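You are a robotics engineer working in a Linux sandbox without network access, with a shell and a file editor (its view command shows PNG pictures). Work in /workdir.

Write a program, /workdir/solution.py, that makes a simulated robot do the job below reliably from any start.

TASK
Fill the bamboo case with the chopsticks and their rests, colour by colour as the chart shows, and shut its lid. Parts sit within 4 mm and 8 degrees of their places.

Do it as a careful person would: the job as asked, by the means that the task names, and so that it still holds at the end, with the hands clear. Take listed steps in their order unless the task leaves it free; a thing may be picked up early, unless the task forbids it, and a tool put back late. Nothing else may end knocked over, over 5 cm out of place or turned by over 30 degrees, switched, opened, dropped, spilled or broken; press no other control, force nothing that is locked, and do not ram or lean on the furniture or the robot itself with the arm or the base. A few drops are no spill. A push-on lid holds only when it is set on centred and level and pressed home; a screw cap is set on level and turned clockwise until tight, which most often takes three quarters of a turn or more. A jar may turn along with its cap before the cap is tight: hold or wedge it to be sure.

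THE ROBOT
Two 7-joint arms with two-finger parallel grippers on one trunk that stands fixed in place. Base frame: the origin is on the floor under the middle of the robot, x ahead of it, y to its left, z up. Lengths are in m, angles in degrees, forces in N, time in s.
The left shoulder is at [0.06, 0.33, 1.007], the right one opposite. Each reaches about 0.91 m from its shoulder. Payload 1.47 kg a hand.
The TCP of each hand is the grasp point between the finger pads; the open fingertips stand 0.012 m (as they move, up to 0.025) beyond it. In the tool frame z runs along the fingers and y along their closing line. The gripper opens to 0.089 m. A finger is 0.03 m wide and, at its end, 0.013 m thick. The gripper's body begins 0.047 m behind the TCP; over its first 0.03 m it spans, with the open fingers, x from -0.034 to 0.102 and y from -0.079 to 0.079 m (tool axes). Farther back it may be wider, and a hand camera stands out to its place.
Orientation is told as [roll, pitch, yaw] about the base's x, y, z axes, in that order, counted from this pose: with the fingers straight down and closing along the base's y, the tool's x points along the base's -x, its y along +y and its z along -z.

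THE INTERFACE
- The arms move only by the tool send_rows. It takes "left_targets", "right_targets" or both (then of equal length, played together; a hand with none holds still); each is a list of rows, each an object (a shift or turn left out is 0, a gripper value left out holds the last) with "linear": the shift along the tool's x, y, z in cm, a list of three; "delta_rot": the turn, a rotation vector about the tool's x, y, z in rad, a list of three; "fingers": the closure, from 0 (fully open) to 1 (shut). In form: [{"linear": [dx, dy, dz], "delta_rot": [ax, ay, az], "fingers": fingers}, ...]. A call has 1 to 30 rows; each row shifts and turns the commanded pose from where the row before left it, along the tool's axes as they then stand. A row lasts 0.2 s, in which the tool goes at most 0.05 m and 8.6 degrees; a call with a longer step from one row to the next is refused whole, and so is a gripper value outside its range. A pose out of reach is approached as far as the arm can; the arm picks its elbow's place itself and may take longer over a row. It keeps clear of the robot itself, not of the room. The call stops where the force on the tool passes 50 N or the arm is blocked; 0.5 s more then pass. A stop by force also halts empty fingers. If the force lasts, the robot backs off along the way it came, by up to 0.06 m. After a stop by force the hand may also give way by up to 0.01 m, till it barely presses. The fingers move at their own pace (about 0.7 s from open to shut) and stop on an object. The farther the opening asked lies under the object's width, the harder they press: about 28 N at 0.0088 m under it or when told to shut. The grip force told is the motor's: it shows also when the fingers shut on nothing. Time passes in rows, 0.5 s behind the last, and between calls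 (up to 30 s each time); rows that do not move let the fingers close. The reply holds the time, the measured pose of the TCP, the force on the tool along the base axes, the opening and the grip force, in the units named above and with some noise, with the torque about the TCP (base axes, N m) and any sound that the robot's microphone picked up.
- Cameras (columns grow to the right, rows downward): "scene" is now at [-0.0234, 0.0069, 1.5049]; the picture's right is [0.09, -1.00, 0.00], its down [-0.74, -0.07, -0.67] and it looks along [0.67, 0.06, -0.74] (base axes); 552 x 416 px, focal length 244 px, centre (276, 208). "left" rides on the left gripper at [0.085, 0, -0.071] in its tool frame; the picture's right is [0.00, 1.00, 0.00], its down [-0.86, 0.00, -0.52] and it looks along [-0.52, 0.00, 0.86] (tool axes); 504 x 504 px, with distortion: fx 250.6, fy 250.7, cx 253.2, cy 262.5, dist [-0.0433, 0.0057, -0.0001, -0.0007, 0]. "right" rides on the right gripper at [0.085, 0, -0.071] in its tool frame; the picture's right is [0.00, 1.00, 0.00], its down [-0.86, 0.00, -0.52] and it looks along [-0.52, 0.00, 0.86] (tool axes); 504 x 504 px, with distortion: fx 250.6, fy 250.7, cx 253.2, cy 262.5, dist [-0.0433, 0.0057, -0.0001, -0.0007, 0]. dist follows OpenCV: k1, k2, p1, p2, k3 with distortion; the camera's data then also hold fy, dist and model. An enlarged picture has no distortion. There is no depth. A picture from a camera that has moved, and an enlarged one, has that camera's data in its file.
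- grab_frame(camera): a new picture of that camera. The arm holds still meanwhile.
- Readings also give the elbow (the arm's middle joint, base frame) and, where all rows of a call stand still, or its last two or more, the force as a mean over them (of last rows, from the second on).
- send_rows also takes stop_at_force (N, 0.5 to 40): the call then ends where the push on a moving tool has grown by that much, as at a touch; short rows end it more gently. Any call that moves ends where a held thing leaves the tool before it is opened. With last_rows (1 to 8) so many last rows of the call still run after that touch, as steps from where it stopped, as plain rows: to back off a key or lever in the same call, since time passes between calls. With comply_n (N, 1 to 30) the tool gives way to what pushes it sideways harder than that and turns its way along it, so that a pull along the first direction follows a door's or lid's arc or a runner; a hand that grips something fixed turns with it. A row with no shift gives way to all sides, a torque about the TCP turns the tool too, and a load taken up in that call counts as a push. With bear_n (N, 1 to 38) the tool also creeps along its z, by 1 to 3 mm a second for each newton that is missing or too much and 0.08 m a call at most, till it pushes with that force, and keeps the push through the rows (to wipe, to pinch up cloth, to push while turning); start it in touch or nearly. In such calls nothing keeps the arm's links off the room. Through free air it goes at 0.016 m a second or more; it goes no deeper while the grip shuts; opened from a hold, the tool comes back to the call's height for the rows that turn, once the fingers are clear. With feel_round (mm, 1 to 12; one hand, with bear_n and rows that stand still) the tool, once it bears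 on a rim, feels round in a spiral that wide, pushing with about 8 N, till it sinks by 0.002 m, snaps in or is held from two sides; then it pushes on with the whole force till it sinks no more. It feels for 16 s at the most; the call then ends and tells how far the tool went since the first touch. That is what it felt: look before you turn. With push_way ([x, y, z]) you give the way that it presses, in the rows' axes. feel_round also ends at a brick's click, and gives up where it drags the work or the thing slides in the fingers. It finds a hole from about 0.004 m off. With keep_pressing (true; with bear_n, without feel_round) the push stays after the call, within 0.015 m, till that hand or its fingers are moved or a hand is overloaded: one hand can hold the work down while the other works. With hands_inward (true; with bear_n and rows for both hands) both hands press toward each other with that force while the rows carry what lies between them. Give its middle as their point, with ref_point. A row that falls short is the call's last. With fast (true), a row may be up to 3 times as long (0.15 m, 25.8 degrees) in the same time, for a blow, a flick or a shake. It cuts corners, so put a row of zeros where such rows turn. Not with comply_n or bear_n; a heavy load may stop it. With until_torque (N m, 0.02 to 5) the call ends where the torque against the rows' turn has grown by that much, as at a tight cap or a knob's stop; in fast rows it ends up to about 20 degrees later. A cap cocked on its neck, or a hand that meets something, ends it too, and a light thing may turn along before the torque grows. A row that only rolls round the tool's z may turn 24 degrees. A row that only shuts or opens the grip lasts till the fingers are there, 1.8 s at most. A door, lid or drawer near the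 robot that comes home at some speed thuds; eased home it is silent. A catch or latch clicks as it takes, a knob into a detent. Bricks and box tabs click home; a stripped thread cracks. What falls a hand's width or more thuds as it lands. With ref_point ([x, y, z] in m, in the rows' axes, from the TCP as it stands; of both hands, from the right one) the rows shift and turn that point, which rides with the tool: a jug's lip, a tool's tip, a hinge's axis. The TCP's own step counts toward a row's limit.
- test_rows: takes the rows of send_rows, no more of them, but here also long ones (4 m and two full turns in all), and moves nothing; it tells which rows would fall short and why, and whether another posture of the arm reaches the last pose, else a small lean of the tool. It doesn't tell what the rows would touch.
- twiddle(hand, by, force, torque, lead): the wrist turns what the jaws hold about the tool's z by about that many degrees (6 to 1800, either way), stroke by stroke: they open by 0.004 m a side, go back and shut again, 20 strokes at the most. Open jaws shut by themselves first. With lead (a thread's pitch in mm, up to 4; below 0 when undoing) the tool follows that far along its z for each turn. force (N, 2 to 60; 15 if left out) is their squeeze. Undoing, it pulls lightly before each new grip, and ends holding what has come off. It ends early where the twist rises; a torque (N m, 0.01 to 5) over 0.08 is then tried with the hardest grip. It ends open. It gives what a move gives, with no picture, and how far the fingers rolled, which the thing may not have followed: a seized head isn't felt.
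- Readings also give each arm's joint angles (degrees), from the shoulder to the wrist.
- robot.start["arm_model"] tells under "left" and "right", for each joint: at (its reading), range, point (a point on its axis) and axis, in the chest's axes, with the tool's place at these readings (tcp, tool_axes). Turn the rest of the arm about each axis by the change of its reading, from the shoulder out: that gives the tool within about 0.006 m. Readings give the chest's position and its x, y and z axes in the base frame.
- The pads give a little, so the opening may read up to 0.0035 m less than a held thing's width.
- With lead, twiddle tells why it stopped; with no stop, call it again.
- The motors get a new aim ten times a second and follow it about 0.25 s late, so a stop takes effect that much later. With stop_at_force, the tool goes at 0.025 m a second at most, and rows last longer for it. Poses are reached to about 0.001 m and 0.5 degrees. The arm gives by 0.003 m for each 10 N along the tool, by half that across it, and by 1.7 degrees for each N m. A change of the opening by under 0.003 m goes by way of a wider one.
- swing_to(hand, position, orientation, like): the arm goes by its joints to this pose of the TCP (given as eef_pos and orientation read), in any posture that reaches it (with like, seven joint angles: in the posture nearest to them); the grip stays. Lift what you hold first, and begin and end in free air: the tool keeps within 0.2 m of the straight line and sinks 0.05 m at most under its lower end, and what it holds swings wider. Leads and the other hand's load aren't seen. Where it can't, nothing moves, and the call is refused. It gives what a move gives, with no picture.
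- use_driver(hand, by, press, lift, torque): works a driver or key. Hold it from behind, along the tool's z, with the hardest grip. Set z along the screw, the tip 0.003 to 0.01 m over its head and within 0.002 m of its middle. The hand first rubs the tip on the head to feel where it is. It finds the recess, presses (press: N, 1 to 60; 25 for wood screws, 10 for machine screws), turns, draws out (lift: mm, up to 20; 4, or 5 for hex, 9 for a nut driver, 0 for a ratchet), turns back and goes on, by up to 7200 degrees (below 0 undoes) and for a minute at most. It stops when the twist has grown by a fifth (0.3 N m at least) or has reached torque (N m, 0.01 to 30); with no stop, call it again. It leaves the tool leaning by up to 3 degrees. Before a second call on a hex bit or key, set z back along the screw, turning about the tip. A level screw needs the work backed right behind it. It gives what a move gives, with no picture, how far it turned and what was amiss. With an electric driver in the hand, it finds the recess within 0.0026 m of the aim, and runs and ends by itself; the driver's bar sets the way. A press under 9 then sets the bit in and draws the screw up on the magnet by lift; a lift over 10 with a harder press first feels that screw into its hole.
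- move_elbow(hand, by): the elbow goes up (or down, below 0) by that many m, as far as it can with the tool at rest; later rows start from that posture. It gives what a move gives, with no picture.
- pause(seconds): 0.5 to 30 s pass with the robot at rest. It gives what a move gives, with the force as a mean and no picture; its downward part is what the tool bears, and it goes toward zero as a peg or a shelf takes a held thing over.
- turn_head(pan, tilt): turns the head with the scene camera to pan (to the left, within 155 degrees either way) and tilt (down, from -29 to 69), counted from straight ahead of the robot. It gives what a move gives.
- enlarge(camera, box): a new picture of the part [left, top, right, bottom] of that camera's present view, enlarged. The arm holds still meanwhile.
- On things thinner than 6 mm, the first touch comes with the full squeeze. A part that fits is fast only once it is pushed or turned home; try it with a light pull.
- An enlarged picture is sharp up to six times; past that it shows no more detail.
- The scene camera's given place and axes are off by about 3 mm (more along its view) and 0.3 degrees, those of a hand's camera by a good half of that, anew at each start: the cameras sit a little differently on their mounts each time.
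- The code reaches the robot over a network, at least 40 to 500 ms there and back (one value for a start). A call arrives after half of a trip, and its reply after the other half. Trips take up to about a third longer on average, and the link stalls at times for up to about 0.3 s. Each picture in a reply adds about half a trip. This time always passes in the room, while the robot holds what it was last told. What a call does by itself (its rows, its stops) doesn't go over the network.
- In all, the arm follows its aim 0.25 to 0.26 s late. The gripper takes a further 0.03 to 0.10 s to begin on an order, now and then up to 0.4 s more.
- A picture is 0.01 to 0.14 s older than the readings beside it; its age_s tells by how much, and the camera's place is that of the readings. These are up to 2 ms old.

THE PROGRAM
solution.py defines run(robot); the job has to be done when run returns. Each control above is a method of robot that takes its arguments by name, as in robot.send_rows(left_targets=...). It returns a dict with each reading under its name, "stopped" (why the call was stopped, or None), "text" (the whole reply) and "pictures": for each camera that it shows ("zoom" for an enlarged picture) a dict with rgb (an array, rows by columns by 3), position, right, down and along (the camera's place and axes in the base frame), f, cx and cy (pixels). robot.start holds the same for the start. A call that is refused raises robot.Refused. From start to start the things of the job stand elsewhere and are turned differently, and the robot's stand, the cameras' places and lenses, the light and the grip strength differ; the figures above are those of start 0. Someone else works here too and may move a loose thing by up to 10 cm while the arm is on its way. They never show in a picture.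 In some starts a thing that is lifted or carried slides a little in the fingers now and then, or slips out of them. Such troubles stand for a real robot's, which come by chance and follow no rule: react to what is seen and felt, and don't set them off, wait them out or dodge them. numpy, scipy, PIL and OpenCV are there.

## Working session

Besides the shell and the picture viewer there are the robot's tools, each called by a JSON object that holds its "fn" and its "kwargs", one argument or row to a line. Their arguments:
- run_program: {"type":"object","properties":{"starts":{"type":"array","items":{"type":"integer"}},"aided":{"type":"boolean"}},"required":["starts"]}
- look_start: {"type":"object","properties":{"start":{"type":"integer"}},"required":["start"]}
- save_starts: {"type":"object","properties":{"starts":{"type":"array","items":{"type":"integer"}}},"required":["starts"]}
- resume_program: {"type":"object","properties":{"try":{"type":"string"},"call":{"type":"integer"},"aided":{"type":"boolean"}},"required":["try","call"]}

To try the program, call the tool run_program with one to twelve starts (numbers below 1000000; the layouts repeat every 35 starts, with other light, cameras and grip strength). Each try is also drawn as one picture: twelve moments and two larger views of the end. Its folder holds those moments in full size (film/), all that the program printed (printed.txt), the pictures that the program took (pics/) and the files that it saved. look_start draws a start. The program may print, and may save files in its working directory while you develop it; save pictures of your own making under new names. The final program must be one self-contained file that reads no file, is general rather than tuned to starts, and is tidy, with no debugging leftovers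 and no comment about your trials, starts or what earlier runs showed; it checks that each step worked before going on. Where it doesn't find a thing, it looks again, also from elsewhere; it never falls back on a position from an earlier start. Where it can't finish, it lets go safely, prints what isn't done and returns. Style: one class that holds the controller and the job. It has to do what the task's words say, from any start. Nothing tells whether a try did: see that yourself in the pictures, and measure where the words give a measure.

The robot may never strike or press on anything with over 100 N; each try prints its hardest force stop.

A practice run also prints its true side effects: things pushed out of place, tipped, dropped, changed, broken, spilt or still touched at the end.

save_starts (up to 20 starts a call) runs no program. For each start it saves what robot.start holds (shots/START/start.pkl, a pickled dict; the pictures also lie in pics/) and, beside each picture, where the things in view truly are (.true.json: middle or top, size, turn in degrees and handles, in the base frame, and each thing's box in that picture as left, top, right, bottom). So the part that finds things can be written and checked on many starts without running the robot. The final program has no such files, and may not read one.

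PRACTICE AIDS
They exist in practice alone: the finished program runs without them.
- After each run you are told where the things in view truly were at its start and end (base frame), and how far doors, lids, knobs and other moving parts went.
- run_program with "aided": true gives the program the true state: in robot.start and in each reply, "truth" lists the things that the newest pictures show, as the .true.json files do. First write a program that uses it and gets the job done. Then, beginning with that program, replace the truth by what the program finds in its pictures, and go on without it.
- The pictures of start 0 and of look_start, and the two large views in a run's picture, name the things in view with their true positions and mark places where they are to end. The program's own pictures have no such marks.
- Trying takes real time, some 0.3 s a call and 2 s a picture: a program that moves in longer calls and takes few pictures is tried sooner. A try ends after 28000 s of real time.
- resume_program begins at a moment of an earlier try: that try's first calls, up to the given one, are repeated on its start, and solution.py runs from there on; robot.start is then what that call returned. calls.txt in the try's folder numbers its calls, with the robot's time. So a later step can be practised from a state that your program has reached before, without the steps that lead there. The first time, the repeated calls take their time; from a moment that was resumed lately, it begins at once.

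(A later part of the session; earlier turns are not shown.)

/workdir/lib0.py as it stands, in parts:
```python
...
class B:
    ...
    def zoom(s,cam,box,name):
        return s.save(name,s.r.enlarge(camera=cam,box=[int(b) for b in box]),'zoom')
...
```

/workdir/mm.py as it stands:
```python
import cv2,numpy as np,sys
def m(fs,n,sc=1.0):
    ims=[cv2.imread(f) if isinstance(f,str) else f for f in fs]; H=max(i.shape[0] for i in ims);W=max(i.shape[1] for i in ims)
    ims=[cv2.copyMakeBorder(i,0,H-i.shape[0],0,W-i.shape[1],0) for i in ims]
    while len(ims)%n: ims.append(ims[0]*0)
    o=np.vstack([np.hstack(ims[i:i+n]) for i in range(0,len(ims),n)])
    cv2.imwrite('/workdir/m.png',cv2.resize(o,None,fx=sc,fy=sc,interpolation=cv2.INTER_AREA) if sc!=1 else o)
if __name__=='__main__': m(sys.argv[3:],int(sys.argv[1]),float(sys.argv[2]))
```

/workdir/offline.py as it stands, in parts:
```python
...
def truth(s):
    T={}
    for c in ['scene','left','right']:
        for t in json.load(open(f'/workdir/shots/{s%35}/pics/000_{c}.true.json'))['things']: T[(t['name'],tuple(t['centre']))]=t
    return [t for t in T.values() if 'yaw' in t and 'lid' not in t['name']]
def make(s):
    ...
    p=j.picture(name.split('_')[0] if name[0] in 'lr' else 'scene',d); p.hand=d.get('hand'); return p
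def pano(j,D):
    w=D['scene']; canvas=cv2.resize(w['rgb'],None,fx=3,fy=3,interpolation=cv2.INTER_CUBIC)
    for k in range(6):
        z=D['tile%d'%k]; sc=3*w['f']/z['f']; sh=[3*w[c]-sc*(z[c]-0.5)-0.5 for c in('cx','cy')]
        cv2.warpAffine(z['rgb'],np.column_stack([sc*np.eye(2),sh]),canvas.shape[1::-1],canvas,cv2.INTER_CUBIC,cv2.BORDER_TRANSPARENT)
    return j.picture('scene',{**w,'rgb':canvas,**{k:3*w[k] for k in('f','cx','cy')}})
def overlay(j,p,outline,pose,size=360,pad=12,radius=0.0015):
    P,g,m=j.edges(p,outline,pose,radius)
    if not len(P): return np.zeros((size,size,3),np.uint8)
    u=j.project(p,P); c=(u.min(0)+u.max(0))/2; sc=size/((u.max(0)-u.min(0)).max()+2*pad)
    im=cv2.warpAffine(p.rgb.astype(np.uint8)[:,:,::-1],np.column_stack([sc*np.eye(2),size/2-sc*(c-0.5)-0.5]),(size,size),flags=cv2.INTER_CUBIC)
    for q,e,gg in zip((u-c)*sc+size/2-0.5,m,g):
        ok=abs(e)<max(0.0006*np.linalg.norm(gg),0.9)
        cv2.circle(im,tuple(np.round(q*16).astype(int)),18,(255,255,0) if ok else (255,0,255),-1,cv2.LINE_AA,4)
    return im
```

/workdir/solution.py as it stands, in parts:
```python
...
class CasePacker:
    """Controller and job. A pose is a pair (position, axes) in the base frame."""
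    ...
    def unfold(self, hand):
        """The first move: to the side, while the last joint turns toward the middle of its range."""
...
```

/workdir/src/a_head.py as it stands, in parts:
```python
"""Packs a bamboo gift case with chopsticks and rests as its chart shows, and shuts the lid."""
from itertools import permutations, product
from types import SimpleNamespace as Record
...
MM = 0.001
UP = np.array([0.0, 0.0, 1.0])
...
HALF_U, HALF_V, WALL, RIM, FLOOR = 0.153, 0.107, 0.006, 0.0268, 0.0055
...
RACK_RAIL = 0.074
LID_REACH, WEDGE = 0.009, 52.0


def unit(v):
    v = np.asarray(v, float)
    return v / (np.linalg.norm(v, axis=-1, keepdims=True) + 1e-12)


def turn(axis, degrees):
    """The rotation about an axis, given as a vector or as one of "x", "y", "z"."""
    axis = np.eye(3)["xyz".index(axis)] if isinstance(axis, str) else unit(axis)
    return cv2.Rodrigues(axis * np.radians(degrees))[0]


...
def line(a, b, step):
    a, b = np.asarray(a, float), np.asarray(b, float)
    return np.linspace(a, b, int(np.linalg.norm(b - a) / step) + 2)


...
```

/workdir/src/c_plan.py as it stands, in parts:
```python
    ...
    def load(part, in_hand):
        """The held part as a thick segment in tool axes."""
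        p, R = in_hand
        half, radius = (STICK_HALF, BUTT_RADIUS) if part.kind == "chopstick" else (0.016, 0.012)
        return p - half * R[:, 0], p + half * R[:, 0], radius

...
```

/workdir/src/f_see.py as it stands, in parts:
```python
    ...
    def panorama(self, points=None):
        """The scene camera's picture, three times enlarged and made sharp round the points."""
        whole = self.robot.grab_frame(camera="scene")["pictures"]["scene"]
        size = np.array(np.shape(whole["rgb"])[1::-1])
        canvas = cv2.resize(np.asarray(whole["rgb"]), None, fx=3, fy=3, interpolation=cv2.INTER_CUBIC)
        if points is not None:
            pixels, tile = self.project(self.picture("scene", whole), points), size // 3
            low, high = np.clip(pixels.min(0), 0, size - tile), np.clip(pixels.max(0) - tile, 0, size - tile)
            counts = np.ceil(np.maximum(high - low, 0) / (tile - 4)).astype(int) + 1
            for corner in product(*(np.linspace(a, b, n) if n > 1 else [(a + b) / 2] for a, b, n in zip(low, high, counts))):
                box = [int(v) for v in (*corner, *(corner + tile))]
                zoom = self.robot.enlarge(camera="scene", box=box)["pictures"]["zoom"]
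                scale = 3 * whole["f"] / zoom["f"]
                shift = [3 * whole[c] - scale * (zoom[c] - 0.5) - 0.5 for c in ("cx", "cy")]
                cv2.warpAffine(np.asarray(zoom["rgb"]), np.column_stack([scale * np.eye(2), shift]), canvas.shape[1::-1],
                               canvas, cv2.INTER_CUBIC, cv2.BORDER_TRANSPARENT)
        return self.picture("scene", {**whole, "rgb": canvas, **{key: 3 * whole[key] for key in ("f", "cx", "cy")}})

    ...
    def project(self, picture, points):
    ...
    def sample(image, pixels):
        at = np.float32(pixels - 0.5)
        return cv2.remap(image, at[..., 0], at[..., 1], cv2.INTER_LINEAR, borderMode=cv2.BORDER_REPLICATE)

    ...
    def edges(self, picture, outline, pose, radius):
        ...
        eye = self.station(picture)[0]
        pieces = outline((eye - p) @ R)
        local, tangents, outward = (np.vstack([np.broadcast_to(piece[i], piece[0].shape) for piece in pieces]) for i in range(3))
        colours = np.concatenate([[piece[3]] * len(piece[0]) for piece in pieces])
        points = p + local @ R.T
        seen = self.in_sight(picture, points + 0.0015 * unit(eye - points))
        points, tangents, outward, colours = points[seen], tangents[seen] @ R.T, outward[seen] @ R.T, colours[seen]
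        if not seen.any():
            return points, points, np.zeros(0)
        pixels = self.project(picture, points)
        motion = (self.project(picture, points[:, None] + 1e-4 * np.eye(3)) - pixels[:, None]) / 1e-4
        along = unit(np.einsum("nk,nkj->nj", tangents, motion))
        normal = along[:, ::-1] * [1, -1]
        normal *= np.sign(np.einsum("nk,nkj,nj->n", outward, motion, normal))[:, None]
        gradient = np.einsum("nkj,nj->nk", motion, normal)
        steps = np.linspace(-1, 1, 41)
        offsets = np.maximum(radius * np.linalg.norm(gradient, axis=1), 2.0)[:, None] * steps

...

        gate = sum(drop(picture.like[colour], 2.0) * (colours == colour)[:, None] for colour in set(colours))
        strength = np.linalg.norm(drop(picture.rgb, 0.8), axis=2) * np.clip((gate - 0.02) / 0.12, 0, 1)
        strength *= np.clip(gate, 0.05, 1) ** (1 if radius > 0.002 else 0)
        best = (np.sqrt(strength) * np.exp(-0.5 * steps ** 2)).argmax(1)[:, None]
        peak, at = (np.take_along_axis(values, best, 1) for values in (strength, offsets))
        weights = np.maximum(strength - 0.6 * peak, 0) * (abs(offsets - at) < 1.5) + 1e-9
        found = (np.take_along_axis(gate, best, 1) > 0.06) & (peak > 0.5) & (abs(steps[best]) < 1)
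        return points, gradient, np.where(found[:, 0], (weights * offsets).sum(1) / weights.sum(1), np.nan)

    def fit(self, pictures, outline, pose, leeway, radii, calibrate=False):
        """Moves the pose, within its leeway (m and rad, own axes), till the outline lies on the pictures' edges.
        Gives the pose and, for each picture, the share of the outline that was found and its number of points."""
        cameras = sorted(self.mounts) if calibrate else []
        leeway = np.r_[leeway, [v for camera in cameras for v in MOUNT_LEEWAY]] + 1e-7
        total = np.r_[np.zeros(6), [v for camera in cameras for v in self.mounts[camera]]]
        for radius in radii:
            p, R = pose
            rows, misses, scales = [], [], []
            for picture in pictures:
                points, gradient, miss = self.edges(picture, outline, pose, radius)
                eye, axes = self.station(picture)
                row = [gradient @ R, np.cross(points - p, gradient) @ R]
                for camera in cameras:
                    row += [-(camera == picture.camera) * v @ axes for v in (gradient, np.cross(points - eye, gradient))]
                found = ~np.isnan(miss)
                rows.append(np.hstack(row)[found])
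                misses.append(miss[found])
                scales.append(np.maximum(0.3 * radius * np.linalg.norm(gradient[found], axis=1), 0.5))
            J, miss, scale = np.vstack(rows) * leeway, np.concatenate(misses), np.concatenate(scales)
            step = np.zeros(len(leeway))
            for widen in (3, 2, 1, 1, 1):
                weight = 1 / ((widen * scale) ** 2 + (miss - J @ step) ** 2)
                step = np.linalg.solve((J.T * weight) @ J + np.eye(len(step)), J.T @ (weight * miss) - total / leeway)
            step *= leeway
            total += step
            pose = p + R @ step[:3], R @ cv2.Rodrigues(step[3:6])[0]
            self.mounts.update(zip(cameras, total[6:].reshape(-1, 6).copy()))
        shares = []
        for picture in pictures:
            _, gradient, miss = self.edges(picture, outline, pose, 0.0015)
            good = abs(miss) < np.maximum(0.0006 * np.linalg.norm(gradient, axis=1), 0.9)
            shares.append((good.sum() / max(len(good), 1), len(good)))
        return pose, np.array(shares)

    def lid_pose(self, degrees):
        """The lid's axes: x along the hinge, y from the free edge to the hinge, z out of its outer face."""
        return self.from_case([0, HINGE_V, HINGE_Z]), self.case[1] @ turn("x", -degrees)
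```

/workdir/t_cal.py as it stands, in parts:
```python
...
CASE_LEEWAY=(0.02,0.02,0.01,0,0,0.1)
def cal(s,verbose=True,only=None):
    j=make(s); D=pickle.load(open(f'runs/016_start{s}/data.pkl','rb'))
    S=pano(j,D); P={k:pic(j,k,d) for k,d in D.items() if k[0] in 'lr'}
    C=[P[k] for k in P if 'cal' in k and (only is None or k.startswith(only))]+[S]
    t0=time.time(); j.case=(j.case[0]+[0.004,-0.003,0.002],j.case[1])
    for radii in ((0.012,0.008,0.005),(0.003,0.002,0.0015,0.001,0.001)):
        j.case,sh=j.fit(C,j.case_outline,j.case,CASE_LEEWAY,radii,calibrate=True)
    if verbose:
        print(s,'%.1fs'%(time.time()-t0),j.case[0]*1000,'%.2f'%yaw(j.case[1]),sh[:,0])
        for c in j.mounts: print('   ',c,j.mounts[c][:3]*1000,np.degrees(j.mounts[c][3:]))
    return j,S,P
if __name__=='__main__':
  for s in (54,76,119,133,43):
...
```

View /workdir/m.png

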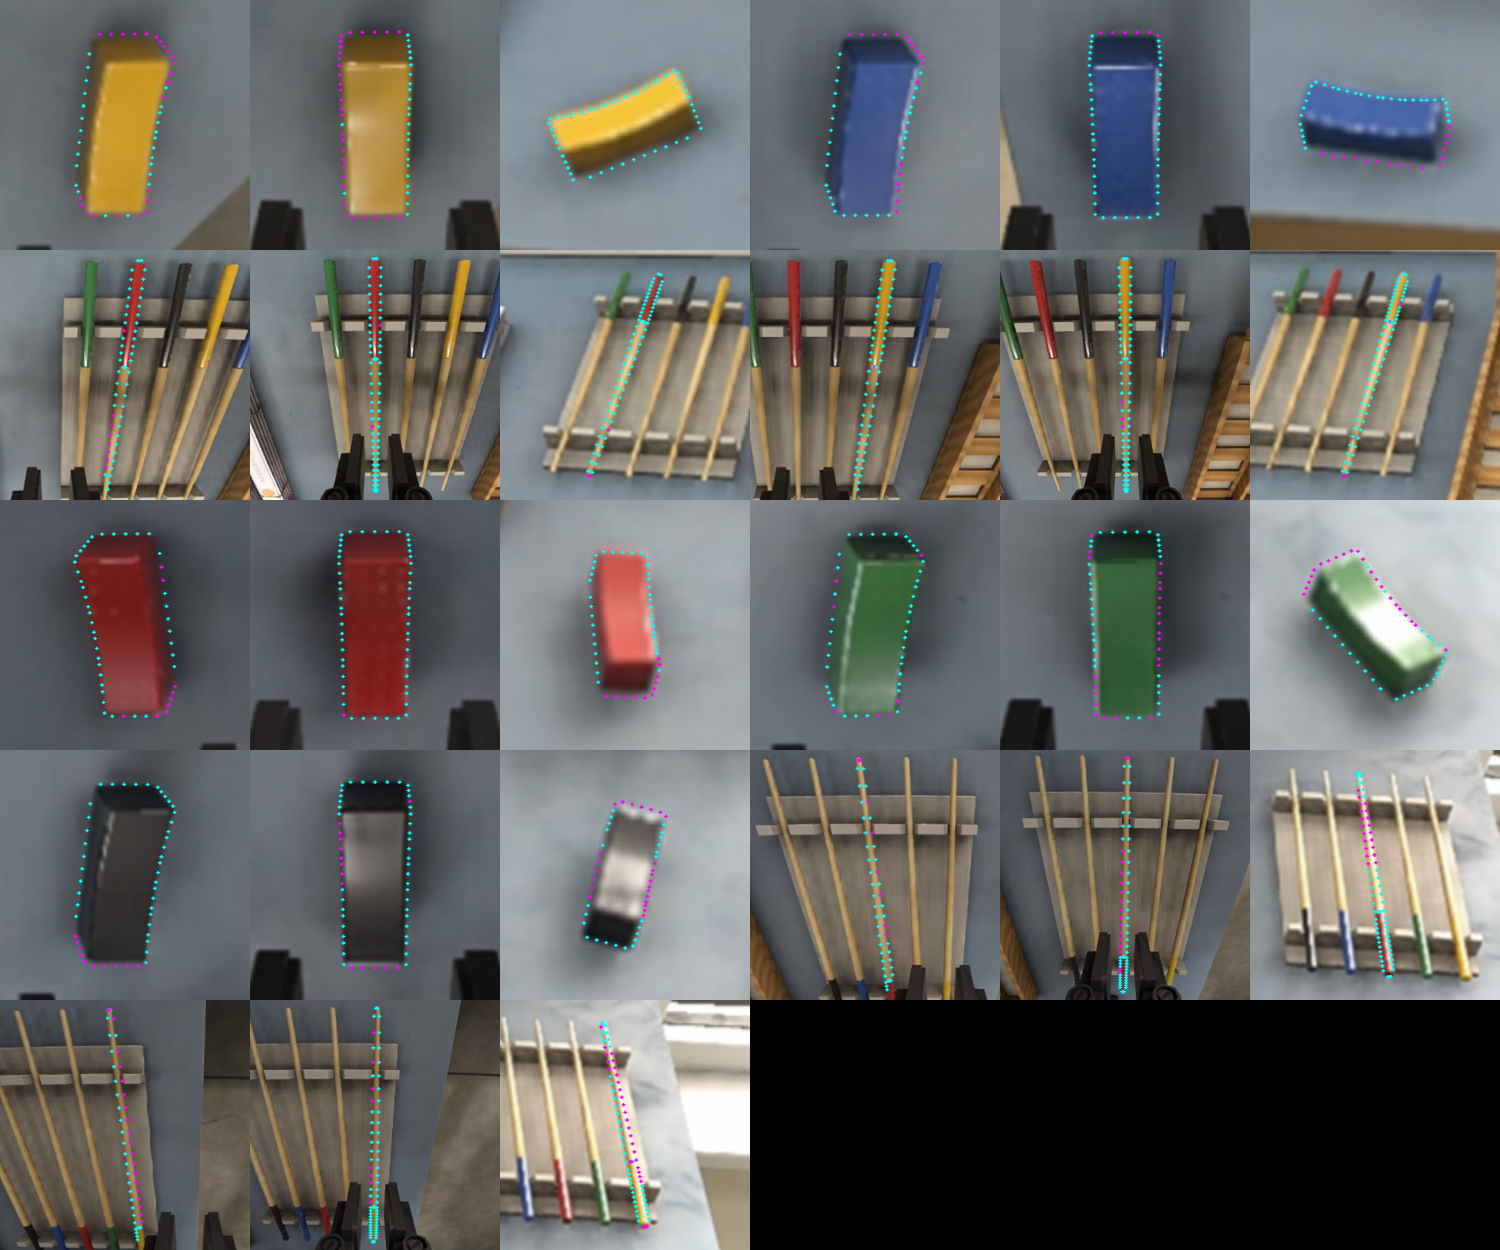

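```bash
cd /workdir; cat > t_p.py <<'E'
from t_cal import *
ims=[]
for s in (54,76,119,43):
    j=make(s); D=pickle.load(open(f'runs/016_start{s}/data.pkl','rb')); S=pano(j,D); ims.append(S.rgb.astype(np.uint8)[60:960,150:1550,::-1])
m(ims,2,0.62)
import json
for s in (0,5,6,8,19,26,34,14):
    for t in json.load(open(f'/workdir/shots/{s}/pics/000_scene.true.json'))['things']:
        if 'chopstick' not in t['name']: print(s,t)
E
python t_p.py
```

```text
0 {'name': 'bamboo case', 'centre': [0.703, 0.061, 0.753], 'size': [0.306, 0.214, 0.027], 'yaw': -87.0, 'tilt': 0, 'foot_top_z': [0.74, 0.767], 'box': [241, 179, 318, 221]}
5 {'name': 'bamboo case', 'centre': [0.66, 0.266, 0.753], 'size': [0.306, 0.214, 0.027], 'yaw': -9.0, 'tilt': 0, 'foot_top_z': [0.74, 0.767], 'box': [220, 160, 303, 229]}
6 {'name': 'bamboo case', 'centre': [0.707, 0.041, 0.753], 'size': [0.306, 0.214, 0.027], 'yaw': -91.0, 'tilt': 0, 'foot_top_z': [0.74, 0.767], 'box': [247, 178, 320, 221]}
8 {'name': 'bamboo case', 'centre': [0.72, 0.149, 0.753], 'size': [0.306, 0.214, 0.027], 'yaw': -19.0, 'tilt': 0, 'foot_top_z': [0.74, 0.767], 'box': [220, 188, 306, 260]}
19 {'name': 'bamboo case', 'centre': [0.545, 0.247, 0.753], 'size': [0.306, 0.214, 0.027], 'yaw': -171.0, 'tilt': 0, 'foot_top_z': [0.74, 0.767], 'box': [228, 152, 307, 233]}
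26 {'name': 'bamboo case', 'centre': [0.67, 0.05, 0.753], 'size': [0.306, 0.214, 0.027], 'yaw': -13.0, 'tilt': 0, 'foot_top_z': [0.74, 0.767], 'box': [264, 150, 336, 216]}
34 {'name': 'bamboo case', 'centre': [0.683, 0.223, 0.753], 'size': [0.306, 0.214, 0.027], 'yaw': -6.0, 'tilt': 0, 'foot_top_z': [0.74, 0.767], 'box': [214, 160, 292, 224]}
14 {'name': 'bamboo case', 'centre': [0.532, 0.247, 0.753], 'size': [0.306, 0.214, 0.027], 'yaw': -90.0, 'tilt': 0, 'foot_top_z': [0.74, 0.767], 'box': [237, 162, 318, 220]}
```

View /workdir/m.png

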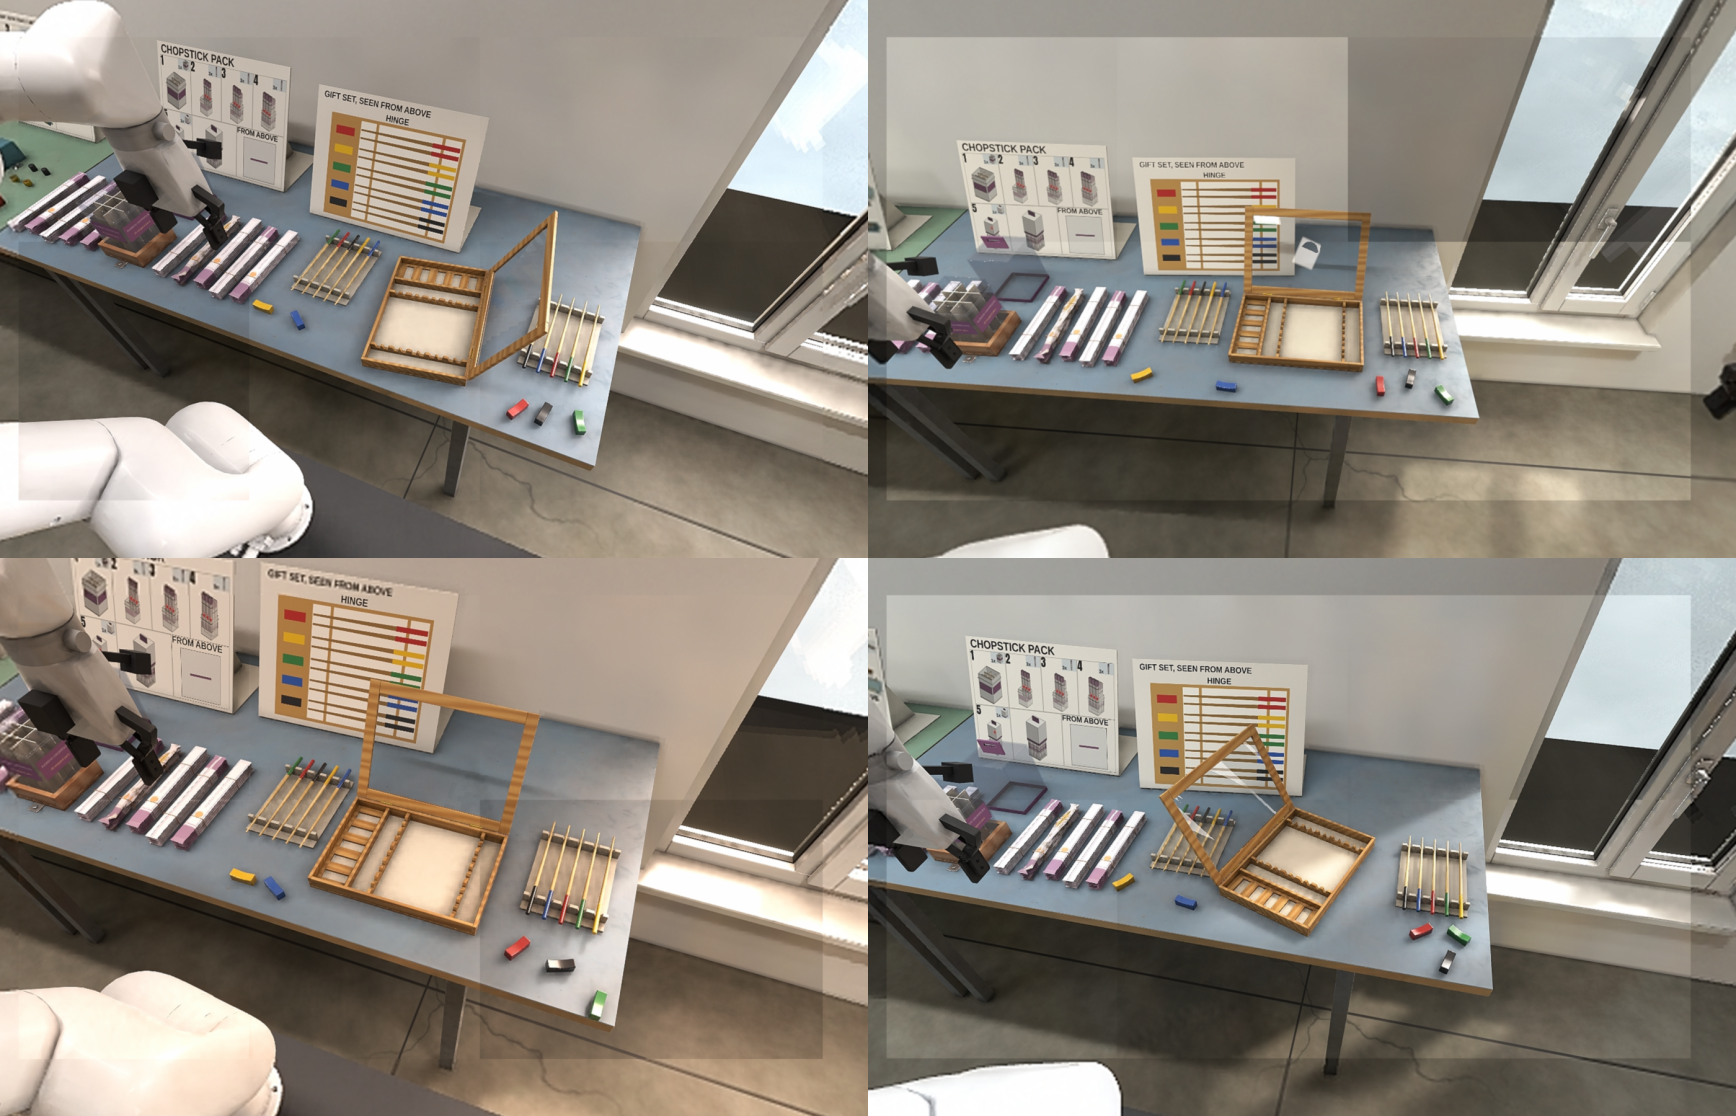

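```bash
cd /workdir; cat > t_y.py <<'E'
from offline import *
for s in range(35):
    T=truth(s); st=[t for t in T if t['name'].endswith('chopstick')]; c=[t for t in T if 'case' in t['name']][0]
    r=pickle.load(open(f'/workdir/shots/{s%35}/start.pkl','rb'))
    P=np.array([t['centre'] for t in T if 'chopstick' in t['name']])
    print(s,sorted(set(t['yaw'] for t in st)),len(st),c['centre'][:2],c['yaw'],'parts x',P[:,0].min(),P[:,0].max(),'y',P[:,1].min(),P[:,1].max(),r['head pan, tilt'],'maxd %.2f'%np.linalg.norm(P-c['centre'],axis=1).max())
E
python t_y.py
```

```text
0 [0.0, 180.0] 10 [0.703, 0.061] -87.0 parts x 0.538 0.75 y -0.241 0.436 [5.0, 47.9] maxd 0.40
1 [0.0, 180.0] 10 [0.638, 0.108] -97.0 parts x 0.498 0.7 y -0.241 0.453 [8.5, 51.2] maxd 0.35
2 [0.0, 180.0] 10 [0.651, 0.053] -100.0 parts x 0.482 0.7 y -0.303 0.361 [4.4, 50.2] maxd 0.39
3 [0.0, 180.0] 10 [0.595, 0.133] -90.0 parts x 0.49 0.7 y -0.191 0.499 [13.7, 51.4] maxd 0.37
4 [0.0, 180.0] 10 [0.617, 0.17] -92.0 parts x 0.469 0.7 y -0.191 0.496 [13.8, 51.0] maxd 0.37
5 [0.0, 180.0] 10 [0.66, 0.266] -9.0 parts x 0.501 0.7 y -0.091 0.604 [15.8, 49.8] maxd 0.36
6 [0.0, 180.0] 10 [0.707, 0.041] -91.0 parts x 0.528 0.75 y -0.291 0.381 [6.4, 48.5] maxd 0.38
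7 [0.0, 180.0] 10 [0.605, 0.085] -90.0 parts x 0.502 0.7 y -0.245 0.424 [9.1, 51.6] maxd 0.35
8 [0.0, 180.0] 10 [0.72, 0.149] -19.0 parts x 0.533 0.75 y -0.191 0.509 [7.4, 42.7] maxd 0.38
9 [0.0, 180.0] 10 [0.597, 0.258] -95.0 parts x 0.427 0.65 y -0.099 0.561 [22.4, 55.3] maxd 0.40
10 [0.0, 180.0] 10 [0.639, 0.069] -92.0 parts x 0.485 0.7 y -0.259 0.411 [2.2, 50.9] maxd 0.35
11 [0.0, 180.0] 10 [0.585, 0.037] -75.0 parts x 0.451 0.65 y -0.319 0.404 [5.4, 50.8] maxd 0.39
12 [0.0, 180.0] 10 [0.598, 0.167] -86.0 parts x 0.496 0.7 y -0.203 0.472 [13.7, 51.4] maxd 0.38
13 [0.0, 180.0] 10 [0.59, 0.062] -86.0 parts x 0.425 0.65 y -0.314 0.361 [2.6, 52.7] maxd 0.39
14 [0.0, 180.0] 10 [0.532, 0.247] -90.0 parts x 0.366 0.6 y -0.119 0.561 [22.6, 55.6] maxd 0.40
15 [0.0, 180.0] 10 [0.596, 0.157] -89.0 parts x 0.423 0.65 y -0.141 0.522 [13.7, 52.1] maxd 0.39
16 [-180.0, 0.0] 10 [0.556, 0.088] -68.0 parts x 0.378 0.6 y -0.251 0.458 [6.4, 54.0] maxd 0.39
17 [0.0, 180.0] 10 [0.588, 0.199] -99.0 parts x 0.427 0.65 y -0.144 0.542 [20.4, 55.1] maxd 0.37
18 [-180.0, 0.0] 10 [0.522, 0.051] -92.0 parts x 0.433 0.65 y -0.297 0.418 [11.2, 55.6] maxd 0.38
19 [0.0, 180.0] 10 [0.545, 0.247] -171.0 parts x 0.397 0.6 y -0.106 0.598 [19.3, 54.1] maxd 0.38
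20 [0.0, 180.0] 10 [0.552, 0.069] -88.0 parts x 0.387 0.6 y -0.241 0.437 [7.1, 53.4] maxd 0.39
21 [0.0, 180.0] 10 [0.624, 0.093] -81.0 parts x 0.468 0.7 y -0.241 0.469 [9.7, 51.7] maxd 0.38
22 [0.0, 180.0] 10 [0.6, 0.244] -80.0 parts x 0.44 0.65 y -0.12 0.561 [16.0, 51.9] maxd 0.38
23 [0.0, 180.0] 10 [0.574, 0.158] -88.0 parts x 0.45 0.65 y -0.217 0.461 [12.0, 51.7] maxd 0.39
24 [0.0, 180.0] 10 [0.609, 0.189] -92.0 parts x 0.428 0.65 y -0.141 0.564 [18.8, 51.7] maxd 0.38
25 [0.0, 180.0] 10 [0.638, 0.213] -96.0 parts x 0.474 0.7 y -0.141 0.511 [9.7, 50.7] maxd 0.36
26 [0.0, 180.0] 10 [0.67, 0.05] -13.0 parts x 0.459 0.7 y -0.241 0.411 [11.6, 53.7] maxd 0.38
27 [0.0, 180.0] 10 [0.655, 0.165] -84.0 parts x 0.472 0.7 y -0.191 0.461 [8.3, 50.5] maxd 0.36
28 [0.0, 180.0] 10 [0.498, 0.152] -92.0 parts x 0.392 0.6 y -0.191 0.509 [15.8, 54.5] maxd 0.37
29 [0.0, 180.0] 10 [0.61, 0.187] -91.0 parts x 0.442 0.65 y -0.144 0.564 [12.6, 52.2] maxd 0.38
30 [0.0, 180.0] 10 [0.514, 0.048] -92.0 parts x 0.371 0.6 y -0.241 0.421 [9.2, 53.6] maxd 0.38
31 [-180.0, 0.0] 10 [0.57, 0.153] -96.0 parts x 0.434 0.65 y -0.191 0.503 [12.1, 55.9] maxd 0.37
32 [0.0, 180.0] 10 [0.551, 0.169] -91.0 parts x 0.365 0.6 y -0.141 0.534 [16.9, 55.1] maxd 0.38
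33 [0.0, 180.0] 10 [0.627, 0.139] -83.0 parts x 0.52 0.7 y -0.191 0.467 [14.3, 51.0] maxd 0.35
34 [0.0, 180.0] 10 [0.683, 0.223] -6.0 parts x 0.48 0.7 y -0.141 0.511 [10.1, 50.7] maxd 0.40
```

```bash
cd /workdir; cat > dev_c.py <<'E'


import time, pickle, json
_LOG = open('log.txt', 'w')
def log(*a):
    print(*a, file=_LOG, flush=True)

def run(robot):
    j = CasePacker(robot); j.table = 0.74
    j.unfold('left'); j.unfold('right')
    D = {}
    r = robot.grab_frame(camera='scene'); D['scene'] = r['pictures']['scene']
    things = r['truth']; things = things['things'] if isinstance(things, dict) else things
    json.dump(things, open('truth.json', 'w'))
    k = 0
    for top in (60, 195):
        for left in (120, 290):
            D['tile%d' % k] = robot.enlarge(camera='scene', box=[left, top, left + 184, top + 139])['pictures']['zoom']; k += 1
    D['left'] = robot.grab_frame(camera='left')['pictures']['left']
    pickle.dump(D, open('data.pkl', 'wb'))
E
cat src/*.py dev_c.py > solution.py; python - <<'E'
import pickle,numpy as np
D=pickle.load(open('/workdir/runs/016_start76/data.pkl','rb'))
print({k:(v if k!='rgb' else v.shape) for k,v in D['tile0'].items()}); print({k:(v if k!='rgb' else v.shape) for k,v in D['scene'].items()})
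for s in range(0,35,3):
    r=pickle.load(open(f'/workdir/shots/{s}/start.pkl','rb')); p=r['pictures']['scene']; print(s,p['rgb'].shape,p['f'],p.get('dist'))
E
```

```text
{'position': array([-0.0238,  0.0063,  1.5044]), 'right': array([ 0.0802, -0.9968,  0.    ]), 'down': array([-0.7443, -0.0599, -0.6651]), 'along': array([ 0.663 ,  0.0533, -0.7467]), 'f': 693.4, 'cx': 647.1, 'cy': 502.8, 'age_s': 0.036, 'rgb': (416, 552, 3), 'hand': None}
{'position': array([-0.0238,  0.0063,  1.5044]), 'right': array([ 0.0801, -0.9968,  0.    ]), 'down': array([-0.7443, -0.0599, -0.6651]), 'along': array([ 0.663 ,  0.0533, -0.7467]), 'f': 231.7, 'cx': 276.0, 'cy': 208.0, 'age_s': 0.037, 'rgb': (416, 552, 3), 'hand': None}
0 (416, 552, 3) 244.1 None
3 (416, 552, 3) 221.4 None
6 (416, 552, 3) 233.5 None
9 (416, 552, 3) 264.1 None
12 (416, 552, 3) 228.5 None
15 (416, 552, 3) 284.2 None
18 (416, 552, 3) 225.7 None
21 (416, 552, 3) 239.7 None
24 (416, 552, 3) 237.7 None
27 (416, 552, 3) 269.1 None
30 (416, 552, 3) 216.4 None
33 (416, 552, 3) 271.2 None
```

```bash
cd /workdir; python - <<'E'
s=open('src/f_see.py').read()
old=s[s.index("                cv2.warpAffine(np.asarray(zoom"):s.index("        return self.picture(\"scene\", {**whole")]
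new='''                warp = np.column_stack([scale * np.eye(2), shift])
                left, top, right, bottom = 3 * np.array(box) + [2, 2, -2, -2]
                sharp = cv2.warpAffine(np.float32(zoom["rgb"]), warp, (right, bottom), flags=cv2.INTER_CUBIC,
                                       borderMode=cv2.BORDER_REPLICATE)[top:, left:]
                region = canvas[top:bottom, left:right]
                region[:] = sharp * np.median((region + 1) / (sharp.clip(0) + 1))
'''
s=s.replace(old,new).replace('canvas = cv2.resize(np.asarray(whole["rgb"]), None, fx=3, fy=3, interpolation=cv2.INTER_CUBIC)','canvas = cv2.resize(np.float32(whole["rgb"]), None, fx=3, fy=3, interpolation=cv2.INTER_CUBIC)')
s=s.replace('{**whole, "rgb": canvas, ','{**whole, "rgb": canvas.clip(0, 255), ')
old=s[s.index("        shares = []\n"):s.index("    def lid_pose")]
new='''        return pose

    def match(self, pictures, outline, pose):
        """The share of the outline that the pictures bear out, for the colour that fares worst."""
        good, colours = [], []
        for picture in pictures:
            edges = self.edges(picture, outline, pose, 0.0015)
            good.append(abs(edges.miss) < np.maximum(0.0008 * np.linalg.norm(edges.gradient, axis=1), 1.0))
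            colours.append(edges.colours)
        good, colours = np.concatenate(good), np.concatenate(colours)
        return min(good[colours == colour].sum() / max((colours == colour).sum(), 12) for colour in {piece[3] for piece in outline(UP)})

'''
s=s.replace(old,new)
s=s.replace('''        Gives the pose and, for each picture, the share of the outline that was found and its number of points."""''','''        Each of the radii is a round that seeks the edges so far off. To calibrate, the mounts move too."""''')
s=s.replace('''            return points, points, np.zeros(0)
''','''            return Record(points=points, colours=colours, gradient=points, miss=np.zeros(0))
''')
s=s.replace('''        return points, gradient, np.where(found[:, 0], (weights * offsets).sum(1) / weights.sum(1), np.nan)
''','''        miss = np.where(found[:, 0], (weights * offsets).sum(1) / weights.sum(1), np.nan)
        return Record(points=points, colours=colours, gradient=gradient, miss=miss)
''')
s=s.replace('''                points, gradient, miss = self.edges(picture, outline, pose, radius)
                eye, axes''','''                edges = self.edges(picture, outline, pose, radius)
                points, gradient, miss = edges.points, edges.gradient, edges.miss
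                eye, axes''')
open('src/f_see.py','w').write(s)

s=open('offline.py').read()
old=s[s.index("def pano"):s.index("def overlay")]
new='''def pano(j,D):
    w=D['scene']; canvas=cv2.resize(np.float32(w['rgb']),None,fx=3,fy=3,interpolation=cv2.INTER_CUBIC); base=canvas.copy()
    for k in D:
        if not k.startswith('tile'): continue
        z=D[k]; sc=3*w['f']/z['f']; sh=[3*w[c]-sc*(z[c]-0.5)-0.5 for c in('cx','cy')]
        l,t=int(sh[0])+2,int(sh[1])+2; r,b=l+548,t+412
        sharp=cv2.warpAffine(np.float32(z['rgb']),np.column_stack([sc*np.eye(2),sh]),(r,b),flags=cv2.INTER_CUBIC,borderMode=cv2.BORDER_REPLICATE)[t:,l:]
        reg=canvas[t:b,l:r]; reg[:]=sharp*np.median((reg+1)/(sharp.clip(0)+1))
    return j.picture('scene',{**w,'rgb':canvas.clip(0,255),**{k:3*w[k] for k in('f','cx','cy')}})
'''
s=s.replace(old,new).replace("    P,g,m=j.edges(p,outline,pose,radius)\n","    E=j.edges(p,outline,pose,radius); P,g,m=E.points,E.gradient,E.miss\n").replace("max(0.0006*np.linalg.norm(gg),0.9)","max(0.0008*np.linalg.norm(gg),1.0)")
open('offline.py','w').write(s)
s=open('t_cal.py').read()
s=s.replace("j.case,sh=j.fit(C,j.case_outline,j.case,CASE_LEEWAY,radii,calibrate=True)","j.case=j.fit(C,j.case_outline,j.case,CASE_LEEWAY,radii,calibrate=True)").replace(",sh[:,0])",",j.match(C,j.case_outline,j.case))")
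s=s[:s.index("if __name__")]
open('t_cal.py','w').write(s)
E
cat > src/g_find.py <<'E'

    # ------------------------------------------------------------------ finding things

    def scan(self, picture, pattern, low, high, height, cell, degrees, count):
        """The level poses within an area, best first, at which the picture as seen from above shows the pattern."""
        xs, ys = (np.arange(a, b, cell) for a, b in zip(low, high))
        pixels = self.project(picture, np.stack(np.broadcast_arrays(xs[:, None], ys, height), -1))
        pad = int(0.25 / cell)
        views = {colour: np.pad(cv2.GaussianBlur(self.sample(picture.like[colour], pixels), (0, 0), 0.7), pad, mode="edge")
                 for colour, *_ in pattern}

        def mean(colour, stroke, yaw):
            points = line(stroke[:2], stroke[2:], 8 * cell / MM) * MM @ turn("z", yaw)[:2, :2].T
            cells = pad + np.round(points / cell).astype(int)
            return sum(views[colour][i:i + len(xs), k:k + len(ys)] for i, k in cells) / len(cells)

        best, yaws = np.zeros((2, len(xs), len(ys)), np.float32)
        for yaw in range(0, 360, degrees):
            score = 1.0
            for colour, stroke, *flanks in pattern:
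                contrast = mean(colour, stroke, yaw) - reduce(np.maximum, (mean(colour, flank, yaw) for flank in flanks))
                score = score * contrast.clip(0.02, 0.8)
            yaws[score > best] = yaw
            best = np.maximum(best, score)
        best = best ** (1 / len(pattern)) * ((pixels > 0) & (pixels < picture.rgb.shape[1::-1])).all(2)
        peaks = np.argwhere((best == cv2.dilate(best, np.ones((7, 7)))) & (best > 0.04))
        return [(best[i, k], (np.array([xs[i], ys[k], height]), turn("z", yaws[i, k])))
                for i, k in sorted(peaks, key=lambda peak: -best[tuple(peak)])[:count]]

    def spot_case(self, picture):
        """Seeks the case anywhere ahead, at any table height while that isn't known."""
        heights = [self.table] if self.table else np.arange(0.6, 0.92, 0.04)
        guesses = [guess for height in heights
                   for guess in self.scan(picture, CASE_PATTERN, (0.2, -0.7), (1.0, 0.7), height + RIM, 0.006, 4, 3)]
        results = []
        for (_, (p, R)), flip in product(sorted(guesses, key=lambda guess: -guess[0])[:4], (0, 180)):
            self.case = p - RIM * UP, R @ turn("z", flip)
            for radii in ((0.02, 0.012, 0.008), FINE):
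                self.case = self.fit([picture], self.case_outline, self.case, (0.03, 0.03, 0.03 * (not self.table), 0, 0, 0.1), radii)
            results.append((self.match([picture], self.case_outline, self.case), self.case))
        return max(results, key=lambda result: result[0], default=(0.0, None))
E
python - <<'E'
s=open('/workdir/src/a_head.py').read()
s=s.replace("from itertools import permutations, product","from functools import partial, reduce\nfrom itertools import permutations, product")
s=s.replace("LID_REACH, WEDGE = 0.009, 52.0\n",'''LID_REACH, WEDGE = 0.009, 52.0

# Patterns as seen from above: a colour, a stroke (x, y to x, y in mm) that has it, and strokes beside it that don't.
CASE_PATTERN = [("wood", (-140, -104, 140, -104), (-140, -140, 140, -140), (-10, -70, 80, -70)),
                ("wood", (-10, 104, 80, 104), (-10, 65, 80, 65)), ("wood", (150, -95, 150, 95), (190, -95, 190, 95)),
                ("wood", (108, -80, 108, 80), (70, -80, 70, 80)), ("wood", (-42, -80, -42, 80), (0, -80, 0, 80)),
                ("wood", (-84, -80, -84, 80), (0, -80, 0, 80)), ("wood", (-150, -95, -150, 95), (-190, -95, -190, 95))]
FINE = (0.005, 0.003, 0.002, 0.001, 0.001)
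''')
open('/workdir/src/a_head.py','w').write(s)
E
cat > t_case.py <<'E'
from offline import *
for s in list(range(0,35,2))+[5,19]:
    j=make(s); true=j.case; j.table=None; w=j.robot.start['pictures']['scene']
    S=pano(j,{'scene':w}); t0=time.time()
    sh,q=j.spot_case(S)
    print(s,'%.1fs %.2f'%(time.time()-t0,sh),1000*(q[0]-true[0]),'%.1f'%((yaw(q[1])-yaw(true[1])+180)%360-180))
E
python t_case.py
```

```text
0 6.9s 0.86 [ 2.92 -6.07  0.87] -0.0
2 6.3s 0.64 [3.6  2.06 2.87] 0.0
4 7.4s 0.85 [ 3.17 -1.44  1.14] 0.0
6 8.2s 0.53 [ 1.98  7.96 -6.65] 0.1
8 7.5s 0.82 [ 5.31 -0.52 -4.52] -0.2
10 7.0s 0.83 [-3.12 -2.74 -2.72] -0.2
12 4.4s 0.75 [ 5.31  5.11 -6.94] 0.3
14 4.6s 0.90 [-1.27  4.11  0.38] 0.3
16 5.1s 0.93 [-2.28  4.96  2.47] -0.4
18 5.9s 0.86 [1.23 3.02 1.83] 0.6
20 7.9s 0.89 [-6.44  1.67 -3.69] -0.2
22 6.3s 0.90 [-0.6   0.24  5.05] -0.0
24 6.0s 0.83 [ 3.31  7.17 -3.64] -0.3
26 6.5s 0.69 [ 7.16 -3.63  1.11] 0.0
28 7.9s 0.81 [3.34 2.38 3.47] 0.5
30 6.0s 0.76 [ 3.03 -1.75  1.42] -0.3
32 6.2s 0.86 [-5.3  -0.5  -0.46] -0.0
34 7.8s 0.72 [-6.7  -6.42 -5.72] -0.0
5 7.7s 0.82 [-0.8  -1.88  0.82] -0.2
19 5.5s 0.84 [ 2.41 -0.86 -0.28] 0.6
```

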